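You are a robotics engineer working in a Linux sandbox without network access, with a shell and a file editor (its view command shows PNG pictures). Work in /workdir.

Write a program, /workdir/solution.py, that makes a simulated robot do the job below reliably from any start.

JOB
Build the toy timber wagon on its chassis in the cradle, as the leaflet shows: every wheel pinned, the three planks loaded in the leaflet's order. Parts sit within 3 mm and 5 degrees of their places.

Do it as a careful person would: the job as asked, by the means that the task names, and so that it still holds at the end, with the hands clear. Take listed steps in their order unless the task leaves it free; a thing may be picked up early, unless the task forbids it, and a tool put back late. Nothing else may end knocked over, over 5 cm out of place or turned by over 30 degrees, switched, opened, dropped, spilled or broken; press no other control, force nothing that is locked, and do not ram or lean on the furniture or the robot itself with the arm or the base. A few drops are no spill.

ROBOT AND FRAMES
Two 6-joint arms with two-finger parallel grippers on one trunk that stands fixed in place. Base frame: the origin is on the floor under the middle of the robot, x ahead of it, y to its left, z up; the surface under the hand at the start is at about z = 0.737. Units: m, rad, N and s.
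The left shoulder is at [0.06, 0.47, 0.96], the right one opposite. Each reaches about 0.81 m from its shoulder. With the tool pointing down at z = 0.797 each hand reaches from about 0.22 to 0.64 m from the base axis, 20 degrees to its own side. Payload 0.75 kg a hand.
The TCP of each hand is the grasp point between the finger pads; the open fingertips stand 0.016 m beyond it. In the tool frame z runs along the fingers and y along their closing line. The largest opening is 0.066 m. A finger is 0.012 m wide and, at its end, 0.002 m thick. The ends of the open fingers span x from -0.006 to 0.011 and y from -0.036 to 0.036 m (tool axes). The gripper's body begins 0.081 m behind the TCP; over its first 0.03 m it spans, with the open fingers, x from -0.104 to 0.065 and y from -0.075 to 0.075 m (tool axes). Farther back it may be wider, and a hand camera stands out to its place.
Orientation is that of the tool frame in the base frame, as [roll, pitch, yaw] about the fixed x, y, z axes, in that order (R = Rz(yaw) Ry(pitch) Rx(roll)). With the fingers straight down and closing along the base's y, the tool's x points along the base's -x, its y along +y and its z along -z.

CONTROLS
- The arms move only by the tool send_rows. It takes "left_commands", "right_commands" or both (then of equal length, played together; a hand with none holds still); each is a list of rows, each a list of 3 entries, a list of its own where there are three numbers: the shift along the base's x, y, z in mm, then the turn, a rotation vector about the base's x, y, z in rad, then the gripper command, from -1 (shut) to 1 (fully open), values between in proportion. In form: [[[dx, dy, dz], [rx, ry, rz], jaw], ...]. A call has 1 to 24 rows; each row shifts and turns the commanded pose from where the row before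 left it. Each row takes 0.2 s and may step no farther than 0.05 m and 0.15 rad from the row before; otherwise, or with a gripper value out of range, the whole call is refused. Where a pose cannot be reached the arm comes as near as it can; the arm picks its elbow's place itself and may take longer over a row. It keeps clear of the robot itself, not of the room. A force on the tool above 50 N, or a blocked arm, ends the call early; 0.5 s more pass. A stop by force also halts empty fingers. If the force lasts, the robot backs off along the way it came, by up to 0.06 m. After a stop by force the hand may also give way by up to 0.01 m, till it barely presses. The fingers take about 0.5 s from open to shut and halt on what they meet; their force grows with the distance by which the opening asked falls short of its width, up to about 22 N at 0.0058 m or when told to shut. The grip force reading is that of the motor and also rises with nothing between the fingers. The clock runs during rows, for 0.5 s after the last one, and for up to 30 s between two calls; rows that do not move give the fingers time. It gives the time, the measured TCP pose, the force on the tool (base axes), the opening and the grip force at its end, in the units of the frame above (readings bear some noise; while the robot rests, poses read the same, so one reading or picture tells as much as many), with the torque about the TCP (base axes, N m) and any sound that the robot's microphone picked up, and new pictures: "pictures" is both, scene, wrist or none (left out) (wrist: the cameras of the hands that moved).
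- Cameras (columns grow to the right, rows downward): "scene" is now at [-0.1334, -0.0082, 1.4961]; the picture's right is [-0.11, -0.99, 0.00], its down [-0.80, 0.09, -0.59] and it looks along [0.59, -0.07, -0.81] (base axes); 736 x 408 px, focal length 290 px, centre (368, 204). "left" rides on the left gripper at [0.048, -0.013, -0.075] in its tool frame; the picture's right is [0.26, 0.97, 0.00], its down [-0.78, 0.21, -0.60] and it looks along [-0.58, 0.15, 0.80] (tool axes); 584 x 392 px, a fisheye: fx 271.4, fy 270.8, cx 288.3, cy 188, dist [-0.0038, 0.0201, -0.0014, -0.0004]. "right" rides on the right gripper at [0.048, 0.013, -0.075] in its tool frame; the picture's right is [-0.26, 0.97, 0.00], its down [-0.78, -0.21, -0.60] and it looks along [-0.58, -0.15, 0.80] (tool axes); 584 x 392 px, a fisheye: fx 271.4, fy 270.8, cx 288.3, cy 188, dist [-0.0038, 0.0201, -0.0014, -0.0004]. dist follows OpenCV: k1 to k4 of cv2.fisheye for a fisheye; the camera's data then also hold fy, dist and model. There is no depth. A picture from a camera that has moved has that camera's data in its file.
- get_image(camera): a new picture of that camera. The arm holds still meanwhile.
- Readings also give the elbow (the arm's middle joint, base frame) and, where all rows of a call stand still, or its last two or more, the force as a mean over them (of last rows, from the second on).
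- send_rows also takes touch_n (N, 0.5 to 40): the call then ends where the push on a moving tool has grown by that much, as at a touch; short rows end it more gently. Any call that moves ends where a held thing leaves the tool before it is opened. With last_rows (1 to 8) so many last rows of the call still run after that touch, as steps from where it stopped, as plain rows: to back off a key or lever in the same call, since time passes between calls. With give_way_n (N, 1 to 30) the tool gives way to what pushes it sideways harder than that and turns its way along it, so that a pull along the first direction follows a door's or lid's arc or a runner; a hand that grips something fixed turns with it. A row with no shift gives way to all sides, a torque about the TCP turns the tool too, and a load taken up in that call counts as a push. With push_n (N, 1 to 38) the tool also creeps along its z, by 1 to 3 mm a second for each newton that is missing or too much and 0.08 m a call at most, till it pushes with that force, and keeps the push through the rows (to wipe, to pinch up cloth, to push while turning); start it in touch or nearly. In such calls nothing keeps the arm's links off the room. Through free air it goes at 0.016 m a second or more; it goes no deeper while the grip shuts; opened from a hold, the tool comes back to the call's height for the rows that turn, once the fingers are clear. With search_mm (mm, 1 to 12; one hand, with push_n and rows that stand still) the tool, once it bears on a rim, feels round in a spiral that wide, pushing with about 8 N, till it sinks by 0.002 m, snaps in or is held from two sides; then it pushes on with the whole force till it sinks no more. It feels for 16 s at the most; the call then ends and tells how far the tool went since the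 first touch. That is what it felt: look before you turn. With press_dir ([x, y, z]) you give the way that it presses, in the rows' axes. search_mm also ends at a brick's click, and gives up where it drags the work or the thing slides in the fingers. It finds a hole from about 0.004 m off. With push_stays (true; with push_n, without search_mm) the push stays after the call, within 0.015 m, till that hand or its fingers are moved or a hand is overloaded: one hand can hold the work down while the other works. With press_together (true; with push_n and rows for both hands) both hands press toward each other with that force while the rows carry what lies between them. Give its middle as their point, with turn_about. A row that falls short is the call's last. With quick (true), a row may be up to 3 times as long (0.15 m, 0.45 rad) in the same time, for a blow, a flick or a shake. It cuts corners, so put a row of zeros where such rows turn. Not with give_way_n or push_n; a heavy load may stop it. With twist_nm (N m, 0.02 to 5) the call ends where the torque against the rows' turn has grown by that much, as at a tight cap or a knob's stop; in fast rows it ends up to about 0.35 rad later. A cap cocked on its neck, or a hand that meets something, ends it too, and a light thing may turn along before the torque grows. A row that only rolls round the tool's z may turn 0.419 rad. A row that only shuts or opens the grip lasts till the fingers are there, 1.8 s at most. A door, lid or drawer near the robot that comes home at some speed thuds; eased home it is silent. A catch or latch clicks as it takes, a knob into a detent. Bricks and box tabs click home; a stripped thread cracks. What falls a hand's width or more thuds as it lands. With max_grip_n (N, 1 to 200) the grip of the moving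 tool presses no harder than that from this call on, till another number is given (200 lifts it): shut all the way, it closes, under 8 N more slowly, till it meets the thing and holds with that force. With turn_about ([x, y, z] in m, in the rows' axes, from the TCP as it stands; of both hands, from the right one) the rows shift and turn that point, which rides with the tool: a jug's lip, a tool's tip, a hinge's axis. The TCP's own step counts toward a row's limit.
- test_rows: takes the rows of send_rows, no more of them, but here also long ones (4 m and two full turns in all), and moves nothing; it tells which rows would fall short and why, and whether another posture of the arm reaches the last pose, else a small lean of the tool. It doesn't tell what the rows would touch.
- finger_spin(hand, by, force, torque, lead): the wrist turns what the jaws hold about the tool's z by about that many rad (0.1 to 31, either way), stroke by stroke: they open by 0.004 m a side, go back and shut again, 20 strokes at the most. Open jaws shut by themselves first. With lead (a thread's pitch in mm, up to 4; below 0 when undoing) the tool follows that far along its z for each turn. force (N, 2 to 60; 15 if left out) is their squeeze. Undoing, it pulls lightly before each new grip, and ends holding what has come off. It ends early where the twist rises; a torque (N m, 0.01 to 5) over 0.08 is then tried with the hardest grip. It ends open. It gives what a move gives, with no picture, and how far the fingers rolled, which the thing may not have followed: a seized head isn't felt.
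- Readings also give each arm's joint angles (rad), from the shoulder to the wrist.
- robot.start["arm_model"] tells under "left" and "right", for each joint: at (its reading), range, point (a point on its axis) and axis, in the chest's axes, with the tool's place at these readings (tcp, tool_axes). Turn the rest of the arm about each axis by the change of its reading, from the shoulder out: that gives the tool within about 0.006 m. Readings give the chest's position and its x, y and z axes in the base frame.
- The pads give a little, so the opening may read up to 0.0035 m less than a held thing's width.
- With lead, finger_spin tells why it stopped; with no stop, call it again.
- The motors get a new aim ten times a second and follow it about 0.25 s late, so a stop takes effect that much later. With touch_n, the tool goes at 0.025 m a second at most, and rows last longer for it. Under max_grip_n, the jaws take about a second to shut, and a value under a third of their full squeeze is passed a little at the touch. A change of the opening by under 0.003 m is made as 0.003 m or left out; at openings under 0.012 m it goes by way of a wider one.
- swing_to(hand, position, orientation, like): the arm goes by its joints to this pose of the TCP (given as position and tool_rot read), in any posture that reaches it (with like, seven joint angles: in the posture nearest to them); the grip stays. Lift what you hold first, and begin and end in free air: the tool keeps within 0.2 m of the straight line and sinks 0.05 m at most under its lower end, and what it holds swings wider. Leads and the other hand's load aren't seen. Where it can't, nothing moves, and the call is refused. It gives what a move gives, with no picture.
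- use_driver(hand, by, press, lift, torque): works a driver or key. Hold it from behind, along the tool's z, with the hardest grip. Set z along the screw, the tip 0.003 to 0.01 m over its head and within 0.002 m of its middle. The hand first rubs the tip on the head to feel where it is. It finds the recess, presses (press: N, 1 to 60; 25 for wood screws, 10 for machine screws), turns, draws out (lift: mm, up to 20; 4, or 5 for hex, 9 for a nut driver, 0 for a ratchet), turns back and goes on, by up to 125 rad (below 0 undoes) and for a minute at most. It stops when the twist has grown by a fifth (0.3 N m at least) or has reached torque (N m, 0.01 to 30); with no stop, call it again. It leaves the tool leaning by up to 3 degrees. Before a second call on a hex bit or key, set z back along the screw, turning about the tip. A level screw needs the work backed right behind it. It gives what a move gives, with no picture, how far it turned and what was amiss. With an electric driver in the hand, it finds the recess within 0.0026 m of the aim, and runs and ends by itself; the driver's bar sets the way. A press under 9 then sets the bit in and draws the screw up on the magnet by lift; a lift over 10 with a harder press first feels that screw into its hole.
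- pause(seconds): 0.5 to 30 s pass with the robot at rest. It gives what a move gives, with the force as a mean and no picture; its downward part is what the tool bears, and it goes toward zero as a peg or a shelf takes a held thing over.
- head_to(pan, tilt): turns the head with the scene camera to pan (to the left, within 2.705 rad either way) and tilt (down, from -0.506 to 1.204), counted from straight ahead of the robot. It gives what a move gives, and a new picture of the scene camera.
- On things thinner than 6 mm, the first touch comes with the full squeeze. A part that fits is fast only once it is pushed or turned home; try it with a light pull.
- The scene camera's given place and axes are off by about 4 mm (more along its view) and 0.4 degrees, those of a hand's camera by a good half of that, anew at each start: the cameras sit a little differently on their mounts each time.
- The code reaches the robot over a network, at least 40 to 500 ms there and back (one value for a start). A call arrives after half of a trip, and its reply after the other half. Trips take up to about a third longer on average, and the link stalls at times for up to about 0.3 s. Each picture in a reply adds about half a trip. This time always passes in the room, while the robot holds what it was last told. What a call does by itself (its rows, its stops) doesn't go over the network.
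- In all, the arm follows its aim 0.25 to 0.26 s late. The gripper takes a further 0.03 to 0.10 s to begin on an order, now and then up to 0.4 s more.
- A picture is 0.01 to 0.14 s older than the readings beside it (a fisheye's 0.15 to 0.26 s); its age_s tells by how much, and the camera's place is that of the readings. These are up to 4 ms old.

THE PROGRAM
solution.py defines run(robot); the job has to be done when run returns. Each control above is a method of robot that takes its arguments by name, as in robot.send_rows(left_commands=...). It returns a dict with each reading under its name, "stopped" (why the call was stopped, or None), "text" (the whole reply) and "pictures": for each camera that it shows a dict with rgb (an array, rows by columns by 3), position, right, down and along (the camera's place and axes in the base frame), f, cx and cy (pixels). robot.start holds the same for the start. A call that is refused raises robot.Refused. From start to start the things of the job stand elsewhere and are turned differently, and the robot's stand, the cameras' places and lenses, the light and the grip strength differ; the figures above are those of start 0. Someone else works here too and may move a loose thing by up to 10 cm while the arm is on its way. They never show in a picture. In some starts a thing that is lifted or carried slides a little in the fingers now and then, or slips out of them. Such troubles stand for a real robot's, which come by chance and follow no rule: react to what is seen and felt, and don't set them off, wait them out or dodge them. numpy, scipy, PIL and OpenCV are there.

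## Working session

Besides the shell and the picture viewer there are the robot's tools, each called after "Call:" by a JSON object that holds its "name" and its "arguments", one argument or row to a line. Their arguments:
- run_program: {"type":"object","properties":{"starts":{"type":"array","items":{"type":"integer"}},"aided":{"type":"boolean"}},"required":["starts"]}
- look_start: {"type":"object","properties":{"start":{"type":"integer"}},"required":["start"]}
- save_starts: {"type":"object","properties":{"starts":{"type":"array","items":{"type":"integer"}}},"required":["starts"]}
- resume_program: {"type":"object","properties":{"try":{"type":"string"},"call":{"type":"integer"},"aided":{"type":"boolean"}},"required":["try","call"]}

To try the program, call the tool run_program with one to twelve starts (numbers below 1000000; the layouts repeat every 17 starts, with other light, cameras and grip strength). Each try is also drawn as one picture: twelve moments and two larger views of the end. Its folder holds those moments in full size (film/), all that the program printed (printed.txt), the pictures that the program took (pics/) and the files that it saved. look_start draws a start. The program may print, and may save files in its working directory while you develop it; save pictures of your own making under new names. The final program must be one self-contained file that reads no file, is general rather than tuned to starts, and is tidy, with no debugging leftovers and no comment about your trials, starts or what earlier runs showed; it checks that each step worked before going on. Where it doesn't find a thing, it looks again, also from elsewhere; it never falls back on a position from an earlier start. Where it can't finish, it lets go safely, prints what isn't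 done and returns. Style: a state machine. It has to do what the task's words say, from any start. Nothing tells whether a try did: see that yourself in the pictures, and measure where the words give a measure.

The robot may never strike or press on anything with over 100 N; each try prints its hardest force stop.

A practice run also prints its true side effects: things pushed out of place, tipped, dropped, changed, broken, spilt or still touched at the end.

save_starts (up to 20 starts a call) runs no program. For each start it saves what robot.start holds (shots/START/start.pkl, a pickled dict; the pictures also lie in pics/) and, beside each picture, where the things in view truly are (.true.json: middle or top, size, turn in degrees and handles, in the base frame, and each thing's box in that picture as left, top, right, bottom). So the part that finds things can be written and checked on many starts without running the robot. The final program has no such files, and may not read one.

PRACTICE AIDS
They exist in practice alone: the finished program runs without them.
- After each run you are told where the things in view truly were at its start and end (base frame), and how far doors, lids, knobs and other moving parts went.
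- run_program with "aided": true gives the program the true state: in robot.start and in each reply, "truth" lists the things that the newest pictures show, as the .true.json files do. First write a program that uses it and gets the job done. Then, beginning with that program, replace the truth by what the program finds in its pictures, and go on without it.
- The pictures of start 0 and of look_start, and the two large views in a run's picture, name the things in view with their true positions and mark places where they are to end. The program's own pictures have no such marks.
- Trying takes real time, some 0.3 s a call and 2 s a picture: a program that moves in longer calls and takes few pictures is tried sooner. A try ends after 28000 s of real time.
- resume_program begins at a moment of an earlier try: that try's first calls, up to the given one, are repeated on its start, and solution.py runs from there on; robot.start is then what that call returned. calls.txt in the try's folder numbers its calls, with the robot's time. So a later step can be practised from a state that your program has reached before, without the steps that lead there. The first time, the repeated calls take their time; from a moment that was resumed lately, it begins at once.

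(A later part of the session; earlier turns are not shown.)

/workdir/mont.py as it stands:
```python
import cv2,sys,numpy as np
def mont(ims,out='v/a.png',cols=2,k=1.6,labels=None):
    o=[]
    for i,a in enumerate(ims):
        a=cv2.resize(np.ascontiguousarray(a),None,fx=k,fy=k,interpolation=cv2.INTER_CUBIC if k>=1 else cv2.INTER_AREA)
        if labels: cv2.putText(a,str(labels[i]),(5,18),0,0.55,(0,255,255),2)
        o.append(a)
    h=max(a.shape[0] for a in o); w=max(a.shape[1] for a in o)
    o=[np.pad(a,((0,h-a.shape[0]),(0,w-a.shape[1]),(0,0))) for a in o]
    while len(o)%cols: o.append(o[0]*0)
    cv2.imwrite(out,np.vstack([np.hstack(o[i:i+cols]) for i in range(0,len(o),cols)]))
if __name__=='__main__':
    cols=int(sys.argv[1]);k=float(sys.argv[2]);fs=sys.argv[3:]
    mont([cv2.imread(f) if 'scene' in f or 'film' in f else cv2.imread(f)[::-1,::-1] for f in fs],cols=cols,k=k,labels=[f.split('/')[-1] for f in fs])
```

```bash
cd /workdir && cat src/75_handle.py src/80_board.py
```

```text
# ---------------------------------------------------------------- handling a part

def sight(arm, part, shift, twist):
    """Looks at a part that lies near the hand and corrects its pose."""
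    if not confirm(arm.site, [look(arm, part)], part, shift, twist):
        part.lose(part.pose)
        raise Setback(f"the {part.name} is not where it was")


def watch(arm, creep=0.01):
    """Looks where the hand is, and whether the part has slid in it."""
    if arm.gap < 1:
        raise Setback(f"the {arm.held.name} has slipped out")
    view = look(arm)
    fit = find_slide(arm, view, creep)
    if fit.found < 0.45 and fit.missing > 8:
        raise Setback(f"the {arm.held.name} does not show in the fingers")
    arm.in_hand, arm.watched_at = inv(arm.tool) @ fit.motion @ arm.load, arm.tool
    return view


def find_slide(arm, view, creep):
    """Fits the held part. Mostly it stays put or sinks a little, so anything else has to show very clearly."""
    bare = copy.copy(view)
    bare.riders = view.riders[:1]

    def fit(aside, down, turned=0, tool=arm.tool):
        pads = arm.tool @ pose(FINGERTIP - 6 * Z, rot(np.arctan2(tool[2, 0], tool[2, 2]) * Y))
        spread = (aside, min(aside, 0.4), down, min(aside, 1), 2.5 * aside, min(aside, 1))
        trial = Fit([bare], [arm.held.moved(arm.load)], arm.site.scene(), pads, spread, 2.5, swell=0.3)
        trial.twist[4] = turned * DEG
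        return (trial.search(250) if down > 1 else trial).refine((3, 2))

    def better(trial, margin):
        gain = trial.count - trial.missing - best.count + best.missing
        return trial if gain > margin * (best.count + best.missing + 50) else best

    best = fit(creep, creep)
    for tool in (arm.watched_at, arm.tool):
        best = better(fit(0.6 + 2 * creep, 3, tool=tool), 0.13)
    for slide in ((3, 3), (7, 7), (7, 7, 30), (7, 7, -30), (7, 7, 60), (7, 7, -60), (14, 14)):
        if best.found < 0.65 and best.missing > 8:
            best = better(fit(*slide), 0.25)
    return best


def go_by_wagon(arm, view):
    """Takes the hand's place from the wagon alone."""
    track_wagon(arm.site, [view])
    wagon = arm.site.wagon()
    fit = Fit([view], wagon, arm.site.scene(*wagon), arm.tool, (2, 1.5, 1.5, 0.3, 0.3, 0.3), 3).search(200)
    if fit.refine((3, 2)).found > 0.5 and fit.count > 35:
        view.pose = inv(fit.motion) @ view.pose
        arm.seen_at(view.pose @ inv(arm.mount))
    return view


def backed(tool, height):
    """The tool drawn upward in the plane of its pads."""
    return pose(unit(Z - tool[2, 1] * tool[:3, 1]) * height) @ tool


def take_hold(part, hold):
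    arm, grip, part.pose = hold.arm, hold.grip, hold.place
    sunk = apply(part.pose, part.kind.hull)[:, 2].max() - apply(part.pose @ grip.pose, FINGERTIP)[2] + 3
    arm.jaw, play = hold.opening, (hold.opening - grip.width) / 2
    arm.travel(pose(18 * Z) @ backed(part.pose @ grip.pose, sunk))
    sight(arm, part, 6, 12)
    arm.reach(backed(part.pose @ grip.pose, sunk), (5, 0.5 * play, 5))
    sight(arm, part, 2, 4)
    arm.reach(part.pose @ grip.pose, (3, 0.7 * play, 2), free=False)
    seen = (inv(arm.tool) @ part.pose @ grip.pose)[:3, 3] * (1, 0, 1)
    arm.grip(0)
    if not max(grip.closed.width - 5, 1) < arm.gap < grip.width + 3:
        part.fumbles += 1
        if part.fumbles > 1 and arm.gap < 1:
            part.lose(part.pose)
        raise Setback(f"the fingers did not close on the {part.name}")
    arm.held, arm.in_hand, arm.watched_at = part, pose(seen) @ inv(grip.closed.pose), arm.tool
    part.pose, part.fumbles = None, 0


def let_go(arm, opening):
    """Opens the fingers and draws them off what they held."""
    if arm.held:
        arm.held.pose, arm.held = arm.load, None
    arm.grip(opening)
    arm.move(backed(arm.tool, 32), pace=4, free=False)


def put_down(hold):
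    arm, part = hold.arm, hold.arm.held
    arm.travel(pose(30 * Z) @ hold.place @ inv(arm.in_hand))
    for height in (13, -0.5):
        watch(arm)
        arm.move(pose(height * Z) @ hold.place @ inv(arm.in_hand), pace=4, free=height > 0)
    let_go(arm, hold.opening)
    part.pose = hold.place
    sight(arm, part, 5, 12)


def check_seat(site, views, seat, part):
    """Sees how a part sits in its seat. Gives how far it is from home: endless if it is gone, nan if it is hidden."""
    def fit_at(height):
        guess = site.home(seat) @ pose(height * Z)
        pivot = guess @ pose(min(seat.depth / 2 - seat.kind.half[2], 0) * Z)
        return Fit(views, [part.moved(guess)], site.scene(part), pivot, spread, 2.5).search(250).refine((3, 2))

    spread = (0.2, 0.2, 3, 2, 2, 0.1) if seat.kind.round else (seat.kind.half[0] / 16, 1, 2, 0.5, 0.5, 1)
    highest = np.clip(site.offset(seat, part.pose)[1], 0, seat.depth)
    fit = max(map(fit_at, np.arange(0, highest + 2, 5)), key=lambda trial: trial.count - trial.missing)
    if fit.count < 12 and fit.missing < 20:
        return np.nan
    if fit.found < 0.5 or fit.support(np.eye(3)[np.argmax(spread)]) < 0.35:
        return np.inf
    part.pose = fit.motion @ fit.bodies[0].pose
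    return max(site.offset(seat, part.pose))


def leeway(site, seat):
    """How far from home a part is left alone. A wheel has to leave room for its pin, which then keeps it in place."""
    free, covered = (1.7, 5) if "wheel" in seat.name else (2.6, 3.1)
    return covered if site.covering(seat) else free


def surely_home(site, seat, miss):
    return miss < leeway(site, seat) - 0.7


def view_seats(site, arms, seats):
    """Looks at filled seats, from more sides while in doubt. Those whose part is not home count as empty again."""
    views, misses = {seat: [] for seat in seats}, dict.fromkeys(seats, np.nan)
    for lean, arm in itertools.product((0, 20, -20), arms):
        doubtful = [seat for seat in seats
                    if seat.place[1, 3] * arm.sign > -40 and not surely_home(site, seat, misses[seat])]
        if doubtful:
            middle = np.mean([seat.part.pose[:3, 3] for seat in doubtful], 0)
            for view in look_at([arm], middle + 30 * arm.sign * Y, 210, lean):
                go_by_wagon(arm, view)
                for seat in doubtful:
                    views[seat].append(view)
                    misses[seat] = check_seat(site, views[seat], seat, seat.part)
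    for seat, miss in reversed(misses.items()):
        if leeway(site, seat) < miss < np.inf:
            seat.part.unseat()
        elif miss == np.inf and not site.covering(seat):
            seat.part.lose(seat.part.pose)


class Fitting:
    """Guides the part in a hand into its seat."""

    def __init__(self, seat, hold):
        self.seat, self.arm, self.site, self.opening = seat, hold.arm, hold.arm.site, hold.opening
        self.turned = inv(self.site.home(seat)) @ seat.kind.aligned(self.site.home(seat), hold.place)

    def tool(self, height, aside=ORIGIN):
        return self.site.home(self.seat) @ pose(height * Z + aside) @ self.turned @ inv(self.arm.in_hand)

    def measure(self):
        go_by_wagon(self.arm, watch(self.arm))
        return self.site.offset(self.seat, self.arm.load)

    def wriggle(self, start, end, circle, force=0, aim=ORIGIN):
        """Moves the part along its seat's axis, circling a little, so that it finds its way and does not jam."""
        steps = np.linspace(0, 1, int(abs(start - end) / 2.5) + (10 if circle else 3))[1:]
        goals = [self.tool(start + (end - start) * t, aim + circle * np.sin(np.pi * t) ** 0.5 * (rot(1.1 * i * Z) @ X))
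                 for i, t in enumerate(steps)]
        self.arm.move(*goals, free=False, push=-force * self.site.home(self.seat)[:3, 2])

    def approach(self):
        self.arm.travel(pose(22 * Z) @ self.tool(self.seat.depth + 6))
        self.measure()

    def entered(self):
        return self.site.entered(self.seat, self.arm.load, 2.5 if self.seat.kind.round else 4)

    def enter(self, circle, nearer):
        """Lines the part up and lets its nose feel for the hole. Tells whether it went in.

        The camera judges distance worst, so the aim may be taken a little nearer to it or farther.
        """
        depth, lead = self.seat.depth, self.seat.chamfer + 4
        aim = nearer * unit((inv(self.site.home(self.seat)) @ self.tool(depth) @ self.arm.mount)[:3, 3] * (1, 1, 0))
        self.arm.reach(self.tool(depth + 3, aim), (1.8, 1.3, 1.8))
        self.wriggle(depth + 1, depth - lead, circle, aim=aim)
        aside, height = self.measure()
        if aside < 1.5 and not self.entered():
            self.wriggle(height - 2, height - 7, 1, aim=aim)
            self.measure()
        return self.entered()

    def drive_home(self):
        """Pushes ever harder, but sideways less than would slide the board. Gives the way that is left to go."""
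        height = self.site.offset(self.seat, self.arm.load)[1]
        for force, circle in ((1, 0), (3, 0.7), (6, 1), (10, 1.3)):
            self.wriggle(height, 0, circle, min(force, 4 + 6 * self.site.home(self.seat)[2, 2]))
            height = self.measure()[1]
            if height < 1.1:
                break
        return height

    def hover(self):
        """Centres a plank just over its place, where the fingertips cannot drag the one below. Gives its height."""
        for _ in range(5):
            self.arm.reach(self.tool(2.5), (1.2, 0.9, 1.4), free=False)
            aside, height = self.measure()
            if aside < 1.3 and 0.8 < height < 4:
                break
        return height

    def withdraw(self):
        height = self.site.offset(self.seat, self.arm.load)[1]
        if height < self.seat.depth + 3:
            way = self.site.home(self.seat)[:3, 2] * (self.seat.depth + 5 - height)
            self.arm.move(pose(way) @ self.arm.tool, pace=3, free=False)


# ---------------------------------------------------------------- sliding the jig board
# The arms cannot work on the far end of the chassis unless the board lies close in front of the robot.

def working_place(site):
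    """The nearest place for the board at which both arms reach all of it and the bench still carries it."""
    x, y = site.frame[:2, 3]
    farthest = max(apply(site.frame, berth[:3, 3])[0] for part in site.parts for berth in part.kind.berths)
    nearer = max(x - np.clip(x - 110, 435, 470), farthest - 605, 0)
    shift = np.array([-nearer, np.clip(y, 15, 35) - y, 0]) @ site.frame[:3, :3]
    return site.frame @ pose(np.clip(shift, (-150, -160, 0), (0, 160, 0)))


def way_to(site, goal):
    """How far the board's ends are from where they would be at some place."""
    ends = np.outer(BOARD_Y, Y)
    return norm(apply(goal, ends) - apply(site.frame, ends)).max()


def best_handle(arm, motion):
    """The best hold on one of the fixtures on the arm's side of the board, for a motion of the board."""
    site, holds = arm.site, []
    handles = [(x, 205 * arm.sign, 3, 30) for x in (-126, -100, -74, -30)]
    handles += [(x, PIN_RACK, 11, 26) for x in RACK_X if arm.sign < 0]
    relief = Relief(site.scene())
    for (*tip, width), slant, play in itertools.product(handles, range(-15, 46, 15), (14, 9)):
        grip = Grip(np.array(tip) * site.scale, slanted(slant), Y, width * site.scale, 0)
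        cost = (arm.strain(np.array([grip.pose, motion @ grip.pose])).sum() + (slant / 60) ** 2 + 3 / play
                + crowding(relief, arm, grip.pose[None], grip.width + play)[0] + abs(abs(tip[1]) - 205) / 200)
        holds.append(Hold(cost, arm, grip, pose(), grip.width + play))
    return cheapest(holds)


def take_handle(hold):
    arm, tool = hold.arm, hold.grip.pose
    arm.jaw = hold.opening
    arm.travel(backed(tool, 70), alone=False)
    for height in (22, 0):
        look(arm)
        arm.reach(backed(tool, height), (4, 2.5, 2.5), free=height > 0)
    arm.grip(0)
    if not -5 < arm.gap - hold.grip.width < 3:
        raise Setback(f"the {arm.side} hand got no hold of the jig")


def pull(site, arms, motion):
    """Moves both hands with the board, easing it upward so that it cannot jam. Its new place follows from theirs."""
    before = np.array([arm.tool[:3, 3] for arm in arms])
    shares = np.r_[0, ease(int(norm(apply(motion, before) - before).max() / 3) + 4), 1, 1, 1]
    effort = np.r_[0.5, np.ones(len(shares) - 3), 0.5, 0]
    try:
        play({arm: arm.rows(arm.straight([blend(pose(), motion, share) @ arm.tool for share in shares], 50),
                            np.outer(effort, 4 * unit(apply(motion, start) - start) + 2 * Z))
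              for arm, start in zip(arms, before)})
    finally:
        after = np.array([arm.tool[:3, 3] for arm in arms])
        yaw = np.cross(unit(before[1] - before[0]), unit(after[1] - after[0]))[2]
        site.frame = site.frame @ pose((after - before).mean(0) * (1, 1, 0)) @ about(before.mean(0), rot(yaw * Z))


def slide_board(site, arms, goal):
    """Takes the board by its fixtures with both hands and slides it over the bench to a place."""
    holds = [best_handle(arm, inv(site.frame) @ goal) for arm in arms]
    if max(hold.cost for hold in holds) == np.inf:
        raise Setback("no hold on the jig is within reach")
    for arm in arms:
        arm.rest()
    for hold in holds:
        take_handle(hold)
    for _ in range(3):
        if way_to(site, goal) > 7:
            pull(site, arms, inv(site.frame) @ goal)
    for hold in holds:
        let_go(hold.arm, hold.opening)
        look(hold.arm)
```

```bash
cd /workdir && cat src/90_main.py
```

```text
# ---------------------------------------------------------------- the state machine

class Builder:
    """Each state is a method that does one step, checks it, and returns the next state."""
    PATIENCE, MOST_PICKS, MOST_SEARCHES = 12, 70, 3

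    def __init__(self, robot):
        self.robot, self.site = robot, Site(pose((500, 0, BOARD_LEVEL)), USUAL_SCALE)
        self.arms = right, left = [Arm(robot, side, self.site) for side in ("right", "left")]
        right.other, left.other = left, right
        self.seat = self.part = self.hold = self.planner = self.fitting = None
        self.surveyed = self.drawn = self.closing = False
        self.setbacks = self.picks = self.inspections = 0
        self.state = self.find_jig

    def run(self):
        while self.state:
            try:
                self.state = self.state()
            except (Setback, self.robot.Refused) as trouble:
                print("Setback:", trouble)
                self.setbacks += 1
                self.state = self.recover if self.setbacks < self.PATIENCE + 5 else self.report

    # Finding things

    def find_jig(self):
        for arm in self.arms:
            arm.swing(arm.chain.forward(arm.parked))
            arm.rest()
        rough = rough_site(View(self.robot.get_image(camera="scene")["pictures"]["scene"]))
        for pan in (0, 0.35, -0.35):
            rough = rough or rough_site(View(self.robot.head_to(pan=pan, tilt=0.9)["pictures"]["scene"]))
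        if not rough:
            raise Setback("the jig is not in sight")
        self.site.set_up(rough.frame, rough.scale)
        return self.take_stock

    def take_stock(self):
        views = survey(self.site, self.arms)
        track_wagon(self.site, views)
        check_stands(self.site, views)
        self.surveyed = True
        Search(self.site, self.arms).scan(views)
        return self.choose

    def search(self):
        Search(self.site, self.arms).tour(self.part)
        return self.choose

    # Deciding what comes next

    def choose(self):
        site, self.hold, self.fitting = self.site, None, None
        if not site.empty():
            return self.inspect
        seat = site.empty()[0]
        for part in site.loose(seat.kind):
            if site.entered(seat, part.pose) and surely_home(site, seat, max(site.offset(seat, part.pose))):
                part.sit(seat)
                return self.choose
        for self.part in site.lost():
            needed = self.part.kind is seat.kind and not site.loose(seat.kind)
            if self.part.searches < self.MOST_SEARCHES - (not needed):
                return self.search
        if not site.loose(seat.kind) or self.picks > self.MOST_PICKS:
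            return self.close
        if site.covering(seat):
            return self.shift(site.covering(seat)[-1]) or self.close
        for part in self.in_the_way():
            if self.shift(part):
                return self.pick
        return self.plan if self.drawn else self.draw_near

    def shift(self, part):
        """Plans to move a part out of the way. Gives the state that begins it, or None if there is no way."""
        part.unseat()
        planner = Planner(self.site, self.arms, part, self.site.empty(part.kind))
        hold = planner.to_shift()
        if hold.cost == np.inf:
            return None
        self.planner, self.hold, self.seat = planner, hold, None
        return self.pick

    def in_the_way(self):
        """The loose parts that would not ride on the board or, once it is near, lie where a wheel has to pass."""
        site, relief = self.site, Relief(lanes(self.site), 4, (0,))
        for part in site.loose():
            hull = apply(part.pose, part.kind.hull)
            begun = any(site.entered(seat, part.pose) for seat in site.empty(part.kind))
            if (relief.above(hull).min() < 0 and not begun) if self.drawn else hull[:, 2].min() < -4:
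                yield part

    def plan(self):
        """Picks the part for the next seat, and whether it goes there straight or is put down for another grip."""
        site, seat = self.site, self.site.empty()[0]
        parts = [part for part in site.loose(seat.kind) if site.entered(seat, part.pose)] or site.loose(seat.kind)
        planners, plans = [Planner(site, self.arms, part, [seat]) for part in parts], []
        for planner in planners:
            hold = planner.to_fit(planner.part.pose)
            plans.append((hold.cost + norm((planner.part.pose - seat.place)[:3, 3]) / 200, hold, planner, seat))
        if min(map(first, plans)) > 4 + min(planners[0].fitting.values()):
            plans += [(hold.cost + 5, hold, planner, None) for planner in planners for hold in [planner.to_shift()]]
        cost, hold, self.planner, self.seat = min(plans, key=first)
        if cost == np.inf:
            raise Setback(f"no way was found to fit the {seat.name}")
        self.hold = hold
        return self.review if self.seat else self.pick

    def review(self):
        """Makes sure that what the next part will cover is still home. A wheel without its pin creeps outward."""
        below = [seat for seat in self.site.seats if self.seat.covers(seat) and not self.site.covering(seat)]
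        view_seats(self.site, self.arms, below)
        return self.pick if all(seat.part for seat in below) else self.choose

    # Moving the board

    def draw_near(self):
        site, goal = self.site, working_place(self.site)
        if way_to(site, goal) > 15:
            left_behind = list(self.in_the_way())
            slide_board(site, self.arms, goal)
            for part in left_behind:
                part.pose = inv(site.frame) @ site.first_frame @ part.pose
            recheck(site, self.arms, [part for part in site.loose() if not part.kind.berths])
        self.drawn = True
        return self.choose

    def close(self):
        """Puts the board back where it was and takes the hands away."""
        self.closing, self.hold = True, None
        if way_to(self.site, self.site.first_frame) > 15:
            slide_board(self.site, self.arms, self.site.first_frame)
        for arm in self.arms:
            arm.rest()
        return self.report

    # Moving a part

    def pick(self):
        arm, self.part, self.picks = self.hold.arm, self.planner.part, self.picks + 1
        self.part.tried_grips.append((arm, self.hold.grip))
        take_hold(self.part, self.hold)
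        for seat in self.site.empty(self.part.kind):
            if self.site.entered(seat, arm.load) and seat is self.seat:
                self.fitting = Fitting(seat, self.hold)
                return self.press
            if self.site.entered(seat, arm.load):
                Fitting(seat, self.hold).withdraw()
        sunk = -self.planner.relief.above(apply(arm.load, self.part.kind.hull))[:, 3].min()
        arm.move(pose(max(25, sunk + 5) * Z) @ arm.tool, pace=5, free=False)
        if arm.gap > self.hold.grip.closed.width + 1.5 and not self.seat:
            arm.in_hand = inv(self.hold.grip.pose)
            return self.lay_down
        watch(arm, 0.3)
        return self.carry if self.seat else self.put_aside

    def present_grip(self):
        grip = copy.copy(self.hold.grip)
        grip.pose = inv(self.hold.arm.in_hand)
        return grip

    def put_aside(self):
        hold = self.planner.to_put_down(self.hold.arm, self.present_grip())
        if hold.cost == np.inf:
            return self.lay_down
        put_down(hold)
        return self.choose

    def lay_down(self):
        """Lowers a part that sits badly in the fingers onto a free spot and lets it find its own rest."""
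        arm, part = self.hold.arm, self.part
        places = [level(spot, yaw * DEG) @ turn(Y, 180 - tilt) @ arm.in_hand for _, spot in free_spots(self.site, part)
                  for yaw in range(-90, 91, 30) for tilt in (0, 20, 40)]
        tools = np.array([pose((1 - apply(place, part.kind.hull)[:, 2].min()) * Z) @ place for place in places])
        tools = tools @ inv(arm.in_hand)
        tools[:, 2, 3] = np.maximum(tools[:, 2, 3], FINGERTIP[2] + 2)
        tool = tools[(arm.strain(tools) + np.arange(len(tools)) / 20).argmin()]
        arm.travel(pose(40 * Z) @ tool)
        arm.move(tool, pace=4, free=False)
        let_go(arm, arm.gap + 14)
        part.lose(part.pose)
        return self.choose

    def carry(self):
        hold = self.planner.at_seat(self.hold.arm, self.present_grip(), self.seat)
        if hold.cost == np.inf:
            return self.put_aside
        fitting = Fitting(self.seat, hold)
        fitting.approach()
        self.fitting = fitting
        return self.insert

    def insert(self):
        for circle, nearer in ((0.6, 0), (1.2, 0), (1.2, 1.8), (1.2, -1.8)):
            if self.fitting.enter(circle, nearer):
                return self.press
            self.fitting.withdraw()
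            self.fitting.measure()
        raise Setback(f"the {self.seat.name} does not go in")

    def press(self):
        height = self.fitting.hover() if "plank" in self.seat.name else self.fitting.drive_home()
        if height > 0.4 * self.seat.depth:
            raise Setback(f"the {self.seat.name} is stuck on its way")
        return self.release

    def release(self):
        let_go(self.hold.arm, self.fitting.opening)
        return self.check

    # Checking and recovering

    def check(self):
        """Sees whether the part that has just left the hand sits in its seat."""
        arm, part = self.hold.arm, self.part
        view = go_by_wagon(arm, look(arm, part))
        part.sit(self.seat)
        if not surely_home(self.site, self.seat, check_seat(self.site, [view], self.seat, part)):
            view_seats(self.site, self.arms, [self.seat])
        if not part.seat:
            raise Setback(f"the {self.seat.name} is not home")
        self.setbacks = 0
        return self.choose

    def inspect(self):
        self.inspections += 1
        view_seats(self.site, self.arms, self.site.seats)
        return self.choose if self.site.empty() and self.inspections < 3 else self.close

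    def recover(self):
        """After a setback: tries again with what is still in a hand, or else frees the hands and looks afresh."""
        fitting, self.fitting = self.fitting, None
        for arm in self.arms:
            if arm.held and arm.gap > 1 and self.setbacks < self.PATIENCE + 2:
                if fitting:
                    fitting.withdraw()
                steps = [self.carry] * bool(self.seat) + [self.put_aside] * (not self.hold.grip.risk) + [self.lay_down]
                return self.lay_down if self.setbacks >= self.PATIENCE else steps[(self.setbacks - 1) % len(steps)]
            if arm.held and self.seat and norm((arm.load - self.seat.place)[:3, 3]) < self.seat.depth + 40:
                let_go(arm, arm.gap + 8)
                return self.check
            if arm.held:
                arm.held.lose(arm.load)
                arm.held = None
            if arm.jaw == 0:
                let_go(arm, arm.gap + 12)
        if self.closing or self.setbacks >= self.PATIENCE:
            return self.close
        if not self.surveyed:
            return self.find_jig
        return self.look_around if self.setbacks % 2 == 0 else self.choose

    def look_around(self):
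        recheck(self.site, self.arms, self.site.loose())
        view_seats(self.site, self.arms, [seat for seat in self.site.seats if seat.part])
        return self.choose

    def report(self):
        undone = [seat.name for seat in self.site.empty()]
        print("Not done: " + ", ".join(undone) if undone else "The wagon is built.")


def run(robot):
    Builder(robot).run()
```

```bash
cd /workdir && cat src/60_survey.py src/65_find.py
```

```text
# ---------------------------------------------------------------- finding the jig and calibrating the arms

BOARD_LEVEL, USUAL_SCALE = 749, 0.965


def rough_site(view):
    """The jig as the scene camera shows it, or None. The blue chassis gives the first guess."""
    base_pose, tint = view.told, view.soft(1.5)
    view.pose = base_pose
    ground = view.on_level(np.moveaxis(np.indices(tint.shape[:2])[::-1], 0, -1), BOARD_LEVEL + 55)
    near = (abs(ground[..., 0] - 520) < 330) & (abs(ground[..., 1]) < 450)
    blue = tint[..., 2] - tint[..., 1]
    count, _, stats, centres = cv2.connectedComponentsWithStats(np.uint8(near & (blue > 0.5 * (blue * near).max())))
    best = None
    for blob in 1 + np.argsort(-stats[1:, cv2.CC_STAT_AREA])[:2]:
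        view.pose = base_pose
        middle = view.on_level(centres[blob], BOARD_LEVEL + 55)
        for yaw in range(-24, 25, 8):
            site = Site(pose(middle) @ turn(Z, yaw) @ pose((-18, 0, -55)), USUAL_SCALE)
            view.pose = inv(site.frame) @ base_pose
            for spread in ((12, 8, 15, 0.2, 0.2, 5), (6, 3, 10, 0.2, 0.2, 1)):
                fit = Fit([view], site.known(), site.room(), pose(), spread, 3).search().refine((3, 2))
                view.pose = inv(fit.motion) @ view.pose
            if fit.found > 0.45 and (best is None or fit.score > best[0]):
                best = fit.score, base_pose @ inv(view.pose)
        if best:
            eye, frame = base_pose[:3, 3], best[1]
            stretch = (BOARD_LEVEL - eye[2]) / (frame[2, 3] - eye[2])
            return Site(level(eye + (frame[:3, 3] - eye) * stretch, heading(frame)), USUAL_SCALE * stretch)
    return None


def heading(T):
    return np.arctan2(T[1, 0], T[0, 0])


def level(point, yaw):
    return pose(point, rot(yaw * Z))


def locate(site, view, pivot, spreads, *but):
    """Corrects the pose of a view by the known things in it."""
    for shift, tilt in spreads:
        fit = Fit([view], site.known(*but), site.room() + [b for b in but if b.pose is not None], pivot,
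                  [shift] * 3 + [tilt] * 3).search().refine()
        view.pose = inv(fit.motion) @ view.pose
    return fit


def viewpoint(arm, target, distance, tilt=0, lean=0, roll=0):
    """The cost and the pose of a hand whose camera has the target between the open fingertips."""
    way, scene = target - apply(inv(arm.site.frame), arm.chain.shoulder), arm.site.scene()
    eye, ahead = arm.mount[:3, 3], unit(FINGERTIP - arm.mount[:3, 3])
    changes = np.array(list(itertools.product(range(-40, 80, 5), (1, 0.5, 0), (0, 45, 100))))
    facing = level(target, np.arctan2(way[1], way[0]))
    poses = np.array([facing @ turn(Y, 180 - tilt - more) @ turn(X, lean * share) @ turn(Z, roll * share)
                      @ pose(-eye - ahead * (distance + back)) for more, share, back in changes])
    room = Relief(scene, 4, (16,)).above(apply(poses, hand_skin(arm.sign, WIDEST))).min((1, 2))
    cost = arm.strain(poses) + (changes[:, 0] / 40) ** 2 + 1 - changes[:, 1] + changes[:, 2] / 50 + ramp(room, 35, 10)
    return cost.min(), poses[cost.argmin()]


def measure_mount(arm, views):
    """Where the camera sits on the hand, from the outline of the fingers."""
    wide = (-3000, 3000)
    backdrop = palm_solids(arm.gap) + box("board", wide, wide, (200, 210)) + box("board", (-300, -290), wide, wide)
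    fingers, copies = Body("fingers", finger_solids(arm.gap, "finger"), pose()), [copy.copy(view) for view in views]
    for view in copies:
        view.pose, view.riders = arm.mount, []
    fit = Fit(copies, [fingers], [Body("backdrop", backdrop, pose())], arm.mount, (2, 2, 2, 0.25, 0.25, 0.25), 2)
    return inv(fit.motion) @ arm.mount if fit.search().refine((4, 2, 2)).found > 0.3 else arm.mount


def calibrate(site, arms, sightings, rough):
    """The jig's pose and scale and the joints' offsets that best explain where the hand cameras were seen."""
    def misses(x):
        out = [(x - guess) / spread]
        for arm, q, camera in sightings:
            seen = level(x[:3], x[3]) @ pose(camera[:3, 3] * x[4], camera[:3, :3]) @ inv(arm.mount)
            told = arm.chain.forward(q + x[5:].reshape(2, 6)[arms.index(arm)])
            out.append(to_twist(inv(told) @ seen) / np.repeat([1.3, 0.3 * DEG], 3))
        return np.concatenate(out)

    guess = np.r_[rough[:3, 3], heading(rough), USUAL_SCALE, np.zeros(12)]
    spread = np.r_[20, 20, 20, 2 * DEG, 0.04, np.tile((0.7, 1, 1.5, 2.5, 2.5, 2.5), 2) * DEG]
    result = least_squares(misses, guess, x_scale=spread, loss="soft_l1", f_scale=2)
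    site.set_up(level(result.x[:3], result.x[3]), result.x[4])
    for arm, offsets in zip(arms, result.x[5:].reshape(2, 6)):
        arm.offsets = offsets


def survey(site, arms):
    """Tours the jig with both hand cameras, calibrates on the way, and gives the views."""
    stops = (((-20, 130), 380, -10, 0, 0), ((-120, 50), 290, 5, 20, 30), ((70, 170), 290, 0, -20, -35),
             ((50, 360), 300, -20, 10, 20), ((-110, 330), 300, -25, -15, -25), ((-60, 220), 240, 15, 25, -10))
    sightings, views, rough = [], [], site.frame
    for arm in arms:
        for (x, y), distance, tilt, lean, roll in stops:
            cost, goal = viewpoint(arm, x * X + y * arm.sign * Y, distance, tilt, lean * arm.sign, roll * arm.sign)
            if cost == np.inf:
                continue
            arm.travel(goal)
            view = arm.picture()
            guess = view.pose
            for first in ((7, 3), (12, 5), (20, 7)):
                view.pose = guess
                fit = locate(site, view, arm.tool, (first, (4, 1.5)))
                if fit.found > 0.5 and fit.count > 60:
                    sightings.append((arm, arm.q, pose(view.pose[:3, 3] / site.scale, view.pose[:3, :3])))
                    views.append(view)
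                    calibrate(site, arms, sightings, rough)
                    break
        own = [view for view, sighting in zip(views, sightings) if sighting[0] is arm]
        if len(own) < 3:
            raise Setback(f"the {arm.side} hand's camera did not find the jig")
        arm.mount = measure_mount(arm, own)
    calibrate(site, arms, sightings, rough)
    for view, (_, _, camera) in zip(views, sightings):
        view.pose = pose(camera[:3, 3] * site.scale, camera[:3, :3])
    return views


# ---------------------------------------------------------------- finding loose parts

class Stain:
    """Where a view shows the paint of a kind of part in front of the known things.

    The bench tints what lies on it, so there every change of colour counts, and bare wood may show none.
    """

    def __init__(self, view, bodies, kind):
        rows, columns = view.tint.shape[:2]
        pixels = np.moveaxis(np.mgrid[0:rows:2, 0:columns:2][::-1], 0, -1) + 0.5
        depth, paint, normal, _ = cast(view.pose[:3, 3], view.rays(pixels.reshape(-1, 2)), bodies + view.hand)
        paint[~view.shows(pixels).ravel()] = PAINT["robot"]
        self.depth, paint, top = (a.reshape(pixels.shape[:2]).repeat(2, 0).repeat(2, 1)
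                                  for a in (np.float32(np.minimum(depth, 1e4)), np.uint8(paint), normal[:, 2] > 0.5))
        self.view, tint = view, view.soft(0.7)
        seen = {p: np.median(tint[top & (paint == p)], 0) for p in np.flatnonzero(np.bincount(paint[top]) > 150)}
        lit = TINTS + seen.get(PAINT["board"], TINTS[PAINT["board"]]) - TINTS[PAINT["board"]]
        behind = np.array([seen.get(p, own) for p, own in enumerate(lit)])
        contrast = self.weighed(lit[PAINT[kind.paint]] - behind)
        telling = (norm(contrast) > 0.15) & np.isin(list(PAINT), ("board", "fixture", "blue"))
        telling[PAINT["bench"]], on_bench = True, norm((tint - behind[PAINT["bench"]]) * TINT_WEIGHT) / 0.55
        around = [near(paint, np.ones((5, 5))) for near in (cv2.erode, cv2.dilate)] + [paint]
        self.telling = np.float32(telling[around].all(0))
        shares = [np.where(p == PAINT["bench"], on_bench, self.share(self.weighed(tint - behind[p]), contrast[p]))
                  for p in around]
        width = int(3.5 * np.median(kind.half) * view.focal[0] / np.percentile(self.depth[paint > PAINT["finger"]], 5))
        narrow = cv2.morphologyEx(np.float32(shares).min(0) * self.telling, cv2.MORPH_TOPHAT, np.ones((width, width)))
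        self.like = np.clip(3 * narrow - 0.6, 0, 1)
        if norm(TINTS[PAINT[kind.paint]] - TINTS[PAINT["bench"]]) < 0.2:
            self.telling *= np.where(paint == PAINT["bench"], 0.3 + 0.7 * self.like, 1)

    @staticmethod
    def weighed(change):
        """A change of tint, with less weight on darkening, which a shadow may cause."""
        return np.concatenate([change[..., :1] * np.where(change[..., :1] > 0, 0.7, 0.25), change[..., 1:]], -1)

    @staticmethod
    def share(change, contrast):
        """How much of the contrast shows in a change of tint. A slight change of brightness alone does not tell."""
        toward, hue = (np.maximum((change[..., i:] * unit(contrast[..., i:])).sum(-1), 0) for i in (0, 1))
        glare = np.maximum(change[..., 0] - 0.1, 0) + (contrast[..., 0] < 0)
        share = np.minimum(toward / np.clip(norm(contrast), 0.2, 0.5), (hue + glare) / 0.14)
        return share * np.clip(5 * toward / (norm(change) + 1e-6) - 1.7, 0, 1)

    def blobs(self, kind):
        """The middles of the stains that are large enough, a little in front of their backdrop."""
        mask = cv2.morphologyEx(np.uint8(self.like > 0.5), cv2.MORPH_OPEN, np.ones((3, 3)))
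        scale = self.depth / self.view.focal[0] * (self.depth < 480)
        thick = cv2.distanceTransform(mask, cv2.DIST_L2, 3) * scale
        count, labels = cv2.connectedComponents(mask)
        areas = np.bincount(labels.ravel(), scale.ravel() ** 2)
        for label in 1 + np.flatnonzero(areas[1:] > 0.3 * np.prod(np.sort(kind.half)[1:])):
            row, column = np.unravel_index((thick * (labels == label)).argmax(), mask.shape)
            if thick[row, column] > 0.4 * kind.half.min():
                ray = self.view.rays(np.array([column, row]))
                yield self.view.pose[:3, 3] + ray * (self.depth[row, column] - 1.5 * kind.half.min())

    def covers(self, points):
        """For each point, whether it shows in a stain (1), beside the stains (-1) or not at all (0)."""
        pixels = self.view.pixels(points)
        shown = self.view.shows(pixels) & (sample(self.depth, pixels) > norm(points - self.view.pose[:3, 3]) - 3)
        return (2 * sample(self.like, pixels) - 1) * sample(self.telling, pixels) * shown


def settle(site, views, kind, place, spread, *but):
    """Fits a part to the views, starting from a pose, with a spread in the work frame's axes."""
    fit = Fit(views, [Part(kind, place)], site.scene(*but), pose(place[:3, 3]), spread, 2.5).search(250).refine((3, 2))
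    return fit.motion @ place, fit


class Finder:
    """Looks for parts of one kind that are not accounted for."""

    def __init__(self, site, kind, views):
        self.site, self.kind = site, kind
        self.stains = [Stain(view, site.scene(), kind) for view in views]
        bench = site.room()[:1]
        self.ground, self.props = Relief([site.jig] + bench, 1, (0,)), Relief(site.known() + bench, 2, (2,))
        self.core = kind.hull[np.linspace(0, len(kind.hull) - 1, 48).astype(int)] * (1 - 1.7 / kind.half)

    def vote(self, spot):
        """How well the views agree that something of the kind's thickness is near a spot, and where."""
        half = self.kind.half.min()
        centres = spot + RNG.normal(0, 0.6 * half, (30, 3))
        covers = np.array([stain.covers(centres[:, None] + 0.5 * half * np.vstack([X, Y, Z, -X, -Y, -Z]))
                           / norm(spot - stain.view.pose[:3, 3]) ** 2 for stain in self.stains])
        votes = covers.sum((0, 2)) / (abs(covers).sum((0, 2)) + 3 / 250 ** 2)
        return votes.max(), centres[votes.argmax()]

    def spots(self):
        votes, spots = [self.vote(spot) for stain in self.stains for spot in stain.blobs(self.kind)], []
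        for vote, spot in sorted(votes, key=first, reverse=True):
            if vote > 0.2 and all(norm(spot - other) > 0.5 * self.kind.half.max() for other in spots):
                spots.append(spot)
        return spots[:10]

    def guesses(self, stains, spot):
        """Poses near a spot that fill the stains, lying or leaning freely. The usual way to lie comes first."""
        seeds = [(turn(Z, yaw) @ rest)[:3, :3] for rest in self.kind.rests for yaw in (0, 90, 180, 270)]
        free = np.repeat(np.arange(len(seeds) + 12) >= len(seeds), 64)
        poses = np.repeat([pose(R=R) for R in [*seeds, *Rotation.create_group("T").as_matrix()]], 64, 0)
        poses[:, :3, 3] = spot - np.einsum("nij,nj->ni", poses[:, :3, :3], RNG.choice(self.core, len(poses)) * 0.7)
        ray = spot - stains[0].view.pose[:3, 3]
        floors = spot[2] - self.ground.above(spot + RNG.normal(0, 10, (len(poses), 3)) * (1, 1, 0))[:, 0]
        poses[:, :3, 3] += np.outer(floors - apply(poses, self.core)[..., 2].min(1), ray / ray[2])
        for step in 0.8 ** np.arange(13):
            jolt = RNG.normal(0, step, (len(poses), 6)) * (np.arange(len(poses)) % 64 > 0)[:, None]
            jolt[:, 3:5] *= free[:, None]
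            poses[:, :3, :3] = Rotation.from_rotvec(0.45 * jolt[:, 3:]).as_matrix() @ poses[:, :3, :3]
            poses[:, :3, 3] += jolt[:, :3] * (2 + self.kind.half.max() / 10)
            gap = self.ground.above(apply(poses, self.core)).min((1, 2)) - 1.7
            poses[:, 2, 3] -= np.where(free, np.minimum(gap, 0), gap)
            best = np.argsort(-self.merit(stains, poses).reshape(-1, 64))[:, :4]
            poses = poses[np.tile(best + np.arange(0, len(poses), 64)[:, None], 16).ravel()]
        merit = self.merit(stains, poses[::64]) - 0.08 * free[::64]
        merit[merit[:4].argmax()] += 0.4
        lodgings = [(self.cover(stains, place[None])[0], place, True) for place in self.lodgings(spot)]
        return sorted([*zip(merit, poses[::64], free[::64]), *sorted(lodgings, key=first)[-1:]], key=first)[::-1]

    def lodgings(self, spot):
        """Poses near a spot in the jig's stands or on the way into a seat."""
        places = self.kind.berths + [self.site.home(seat) @ pose(height * Z) for seat in self.site.empty(self.kind)
                                     for height in np.arange(0, seat.depth, 5)]
        return [place for place in places if norm(place[:3, 3] - spot) < self.kind.half.max() + 15]

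    def cover(self, stains, poses):
        covers = np.array([stain.covers(apply(poses, self.core)) for stain in stains])
        return covers.mean(2).sum(0) / (abs(covers).mean(2).sum(0).max() + 0.1)

    def hover(self, poses):
        """How far a part in these poses would have to fall or topple to rest on something."""
        points = apply(poses, self.core)
        around, gaps = (points - points.mean(1, keepdims=True))[..., :2], self.props.above(points)[..., 0]
        contact = unit(around[np.arange(len(poses)), gaps.argmin(1)])
        return np.where(np.einsum("npi,ni->np", around, contact) < 5, gaps, np.inf).min(1).clip(1.7) - 1.7

    def merit(self, stains, poses):
        """A pose explains the stains the better, the broader the side that it shows within them."""
        rays = unit(poses[:, None, :3, 3] - [stain.view.pose[:3, 3] for stain in stains]) @ poses[:, :3, :3]
        breadth = norm(rays * self.kind.half.min() / self.kind.half).mean(1)
        return self.cover(stains, poses) * np.sqrt(breadth) - 0.015 * self.hover(poses)

    def identify(self, spot, *hunches):
        """How surely a part lies at a spot, from 0 to 1, and its pose."""
        near = spot + RNG.normal(0, 0.2 * self.kind.half.max(), (40, 3)) * (1, 1, 0)
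        stains = sorted(self.stains, key=lambda s: -abs(s.covers(near)).mean() / norm(spot - s.view.pose[:3, 3]))[:3]
        tries = []
        for _, place, free in self.guesses(stains, spot):
            if all(self.kind.apart(place, other) > 4 for other, _ in tries):
                tries.append((place, free))
        tries = tries[:3 + 3 * len(stains)] + [(hunch, True) for hunch in hunches]
        best = max([self.judge(stains, *trial) for trial in tries], key=first)
        return max(best, self.judge(stains, best[1], True), key=first)

    def judge(self, stains, place, free):
        slack = 1 + self.kind.half.min() / 2.5
        spread = (2, 2, 2, 8, 8, 8) if free else (slack, slack, 0.5, 0.1, 0.1, 8)
        place, fit = settle(self.site, [stain.view for stain in stains], self.kind, place, spread)
        sure = fit.found * fit.count / (fit.count + 8) * min(1, 0.75 + 0.5 * self.cover(stains, place[None])[0])
        sure *= min(1, 0.5 + min(map(fit.support, place[:3, :3].T)))
        return sure - np.clip(0.025 * self.hover(place[None])[0], 0.05 * free, 0.3), place

    def candidates(self):
        return sorted(map(self.identify, self.spots()), key=first, reverse=True)
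```

```bash
cd /workdir && cat exp/hooks.py mk.sh pm.sh; ls data/logs | tail -30; ls data/logs/019_111 2>/dev/null | head; ls runs | tail
```

```text
# ======== dev hooks
import pickle, os, time, traceback, io, types
np.set_printoptions(precision=1,suppress=True,linewidth=200)
LOG=[]; G=globals(); OUT=open('dev.txt','w') if __name__!='dev' else None
def say(*a):
    if OUT: print(REC.n if REC else '',*a,file=OUT,flush=True)
    else: print(*a)
REC=None
class Rec:
    def __init__(s,r): s.r=r; s.start=r.start; s.Refused=r.Refused; s.n=0; s.clock=0; s.truth=r.start.get('truth'); s.pics={}; s.all=list(s.truth or [])
    def __getattr__(s,name):
        def f(**kw):
            rep=getattr(s.r,name)(**kw); s.n+=1; s.clock=rep.get('clock',s.clock)
            if rep.get('pictures'):
                s.truth=rep.get('truth'); s.all+=s.truth or []
            extra=[l for l in rep.get('text','').split('\n') if not l.startswith(('left','right','chest','head','clock','stops so far')) and l.strip()]
            if extra and name!='get_image': say('   !!',extra,{k:v for k,v in rep.items() if not k.startswith(('left','right','chest','head','clock','text','pict','truth'))})
            return rep
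        return f
class Pk(pickle.Pickler):
    def persistent_id(s,o):
        if isinstance(o,Rec): return 'REC'
        if isinstance(o,type) and G.get(o.__name__) is o and o.__module__==Site.__module__: return o.__name__
class Up(pickle.Unpickler):
    def persistent_load(s,i): return G[i]
def dumps(o): b=io.BytesIO(); Pk(b).dump(o); return b.getvalue()
def loads(b): return Up(io.BytesIO(b)).load()
def wrap(owner,name,after=None,before=None):
    get,put=(owner.__getitem__,owner.__setitem__) if isinstance(owner,dict) else (lambda n:getattr(owner,n),lambda n,v:setattr(owner,n,v))
    f=get(name)
    @functools.wraps(f)
    def g(*a,**k):
        b=before(*a,**k) if before else None
        r=f(*a,**k)
        if after: after(r,b,*a,**k)
        return r
    put(name,g)
def tw(T): return np.r_[T[:3,3],rotvec(T)/DEG]
def true_of(site,part,place):
    c=apply(place,(0,0,-10*site.scale*(part.name=='linchpin')))
    T=[(apply(inv(site.frame),np.array(t['centre'])*1000),t) for t in REC.truth or [] if 'centre' in t and all(w in t['name'] for w in part.name.split())]
    if not T: return ''
    p,t=min(T,key=lambda x:norm(x[0]-c)); return 'true-seen %s tilt %s'%(p-c,t['tilt'])
FITS=[]
def hook():
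    wrap(Fit,'refine',lambda r,b,s,*a:FITS.append('%.2f/%d'%(s.found,s.count)))
    def pic(v,b,arm):
        FITS.clear(); v.n=REC.n
        LOG.append(dict(n=REC.n,side=arm.side,view=types.SimpleNamespace(pose=v.pose),gap=arm.gap,mount=arm.mount,q=arm.q,frame=arm.site.frame,first=arm.site.first_frame,scale=arm.site.scale,truth=REC.truth,live=v,arm=arm)); snap(True)
    def snap(new=False):
        if new and len(LOG)>1 and 'live' in LOG[-2]: LOG[-2]['pose']=LOG[-2].pop('live').pose; LOG[-2].pop('arm')
        l=LOG[-1]; arm=l['arm']; site=arm.site
        l.update(pose=l['live'].pose,tool=arm.tool,parts=[p.pose for p in site.parts],chassis=site.chassis.pose,held=site.parts.index(arm.held) if arm.held else None,in_hand=arm.in_hand)
    wrap(Arm,'picture',pic)
    wrap(G,'sight',lambda r,b,arm,part,*a:(snap(),say('   sight',*FITS,'fix',arm.fix[:3],'d',tw(part.pose@inv(b))[3:],(part.pose-b)[:3,3],'rel',(inv(arm.tool)@part.pose@B.hold.grip.pose)[:3,3] if B.hold else '','F',arm.force,true_of(arm.site,part,part.pose))),lambda arm,part,*a:part.pose)
    wrap(G,'watch',lambda r,b,arm,*a:(snap(),say('   watch',*FITS,'fix',arm.fix[:3],'inhand',tw(pose(6*Z-FINGERTIP)@arm.in_hand@B.hold.grip.pose@pose(FINGERTIP-6*Z)),'gap %.1f'%arm.gap,'F',arm.force)))
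    def off(r,b,f):
        snap(); T=inv(f.site.home(f.seat))@f.arm.tool@f.arm.in_hand@inv(f.turned); n=pose(-f.seat.kind.half[2]*Z); say('      off',tw(inv(n)@T@n),'depth %.1f'%f.seat.depth,FITS[-1])
    wrap(Fitting,'measure',off)
    def cs(r,b,site,view,seat,part):
        snap(); say('   seat',seat.name,len(view),FITS[-1],'%.1f'%r,tw(inv(site.home(seat))@seat.kind.aligned(part.pose,site.home(seat))),bool(part.seat),true_of(site,part,part.pose))
    wrap(G,'check_seat',cs)
    wrap(Finder,'identify',lambda r,b,f,spot,*a:r[0]>.4 and say('   ident',f.kind.name,len(f.stains),'%.2f'%r[0],r[1][:3,3],'tilt %d'%angle(r[1][:3,2],Z),true_of(f.site,Part(f.kind),r[1])))
    wrap(G,'look_at',lambda r,b,arms,t,*a:(snap(),say('   look_at',t,*FITS)))
    wrap(G,'confirm',lambda r,b,site,views,part,*a:len(views)>1 and say('   stand',part.name,FITS[-1],(part.pose-b)[:3,3],tw(part.pose@inv(b))[3:]),lambda s,v,part,*a:part.pose)
    wrap(G,'pull',lambda r,b,site,arms,m:say('   pull',tw(m),'got',tw(inv(b)@site.frame),'gaps',[a.gap for a in arms],[a.force for a in arms]),lambda s,*a:s.frame)
    wrap(G,'take_handle',lambda r,b,h:say('   handle',h.grip.pose[:3,3],h.grip.pose[:3,2],'%.2f'%h.cost,h.arm.gap,*FITS))
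    wrap(G,'track_wagon',lambda r,b,s,v:abs(s.chassis.pose[0,3]-b)>.7 and say('   wagon x %.1f'%s.chassis.pose[0,3],*FITS[-2:]),lambda s,v:s.chassis.pose[0,3])
    def score(r,n0,b):
        site=b.site; T=[t for t in REC.all[n0:] if 'centre' in t]; D={}
        if not T: return
        for seat in site.seats:
            c=apply(site.home(seat),(0,0,-10*site.scale*('pin' in seat.name)))
            C=[(apply(inv(site.frame),np.array(t['centre'])*1000)-c,t['tilt']) for t in T if all(w in t['name'] for w in seat.kind.name.split())]
            C=[x for x in C if norm(x[0])<25]
            if C: D[seat]=min(C,key=lambda x:norm(x[0]))
        ref=[s for s in D if 'pin' in s.name or 'bolster' in s.name]
        A=lambda s:np.c_[np.eye(3),np.cross(Z,s.place[:3,3])]
        x=np.linalg.lstsq(np.vstack([A(s) for s in ref]),np.concatenate([D[s][0] for s in ref]),rcond=None)[0]
        for s in D: say('   TRUE',s.name,D[s][0]-A(s)@x,D[s][1])
        print('true',len(D),'worst',[(s.name,round(float(norm(D[s][0]-A(s)@x)),1)) for s in sorted(D,key=lambda s:-norm(D[s][0]-A(s)@x))[:2]],'tilt',max(min(D[s][1]%90,90-D[s][1]%90) for s in D))
    wrap(Builder,'inspect',score,lambda b:len(REC.all))
    wrap(Setback,'__init__',lambda r,b,s,*a:say('## SETBACK',*a))
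    wrap(Arm,'follow',lambda r,b,a,path,*x,**k:say('         mv',len(path),'miss',(a.tool-a.tool_at(path[-1]))[:3,3],'trim',a.trim,'F',a.force))
def dump():
    L=[{k:v for k,v in l.items() if k not in('live','arm','view')} for l in LOG]; pickle.dump(L,open('log.pkl','wb'))
def run(robot):
    global REC,B
    REC=Rec(robot); hook()
    if robot.start.get('clock',0)>1:
        B,REC.n,name=loads(open(RESUME,'rb').read()); B.state=getattr(B,name); REC.n0=REC.n
        if 'patch' in G: patch(B)
    else: B=Builder(REC)
    def state(name):
        def before(b,*a):
            say('==',name,'clock %d cpu %d'%(REC.clock,time.process_time()),'board',tw(inv(b.site.first_frame)@b.site.frame)[[0,1,5]])
            if name in ('pick',):
                h=b.hold; say('  ',b.planner.part.name,b.planner.part.pose[:3,3],'->',b.seat and b.seat.name,h.arm.side,'cost %.2f'%h.cost,'grip',b.planner.part.kind.grips.index(h.grip.closed) if h.grip.closed in b.planner.part.kind.grips else -1,"risk",h.grip.risk,'open %.0f'%h.opening,'toolz',(h.place@h.grip.pose)[:3,2]*10)
            if name in CKS:
                c=copy.copy(b); c.planner=c.fitting=c.state=None
                for k in ('views',): setattr(c,k,[])
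                open('ck%04d.pkl'%REC.n,'wb').write(dumps((c,REC.n,name))); dump()
            if 'STOP' in G and STOP(b,name) or REC.clock>LIMIT: raise SystemExit
        return before
    for name in STATES:
        if hasattr(Builder,name): wrap(Builder,name,before=state(name))
    B.state=getattr(B,B.state.__name__)
    try: B.run()
    except SystemExit: pass
    except Exception: say(traceback.format_exc()); print(traceback.format_exc()[-700:])
    finally:
        dump(); print('seated',sum(bool(s.part) for s in B.site.seats),'calls',REC.n,'clock',round(REC.clock),'cpu',round(time.process_time()))
STATES='find_jig take_stock choose pick put_aside lay_down carry insert press release check review draw_near close search recover look_around inspect'.split()
CKS=('choose',); LIMIT=2000
#!/bin/bash
# mk.sh [extra python lines...] : dev build
cd /workdir; cat src/*.py exp/hooks.py > solution.py; for l in "$@"; do echo "$l" >> solution.py; done; python3 -c "compile(open('solution.py').read(),'s','exec')"
#!/bin/bash
# pm.sh run cols k n...
r=$1; c=$2; k=$3; shift 3; F=""; for n in "$@"; do F="$F $(ls /workdir/data/logs/$r/pics/$(printf %03d $n)_*.png)"; done; cd /workdir; python3 mont.py $c $k $F
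015_start31
015_start7
017_start16
017_start18
017_start22
017_start28
017_start30
017_start34
017_start36
017_start40
017_start46
017_start49
018_start51
018_start52
018_start53
018_start54
018_start55
018_start56
018_start57
018_start58
019_start110
019_start111
019_start112
019_start113
019_start114
019_start115
019_start116
019_start117
019_start118
019_start119
019_start110
019_start111
019_start112
019_start113
019_start114
019_start115
019_start116
019_start117
019_start118
019_start119
```

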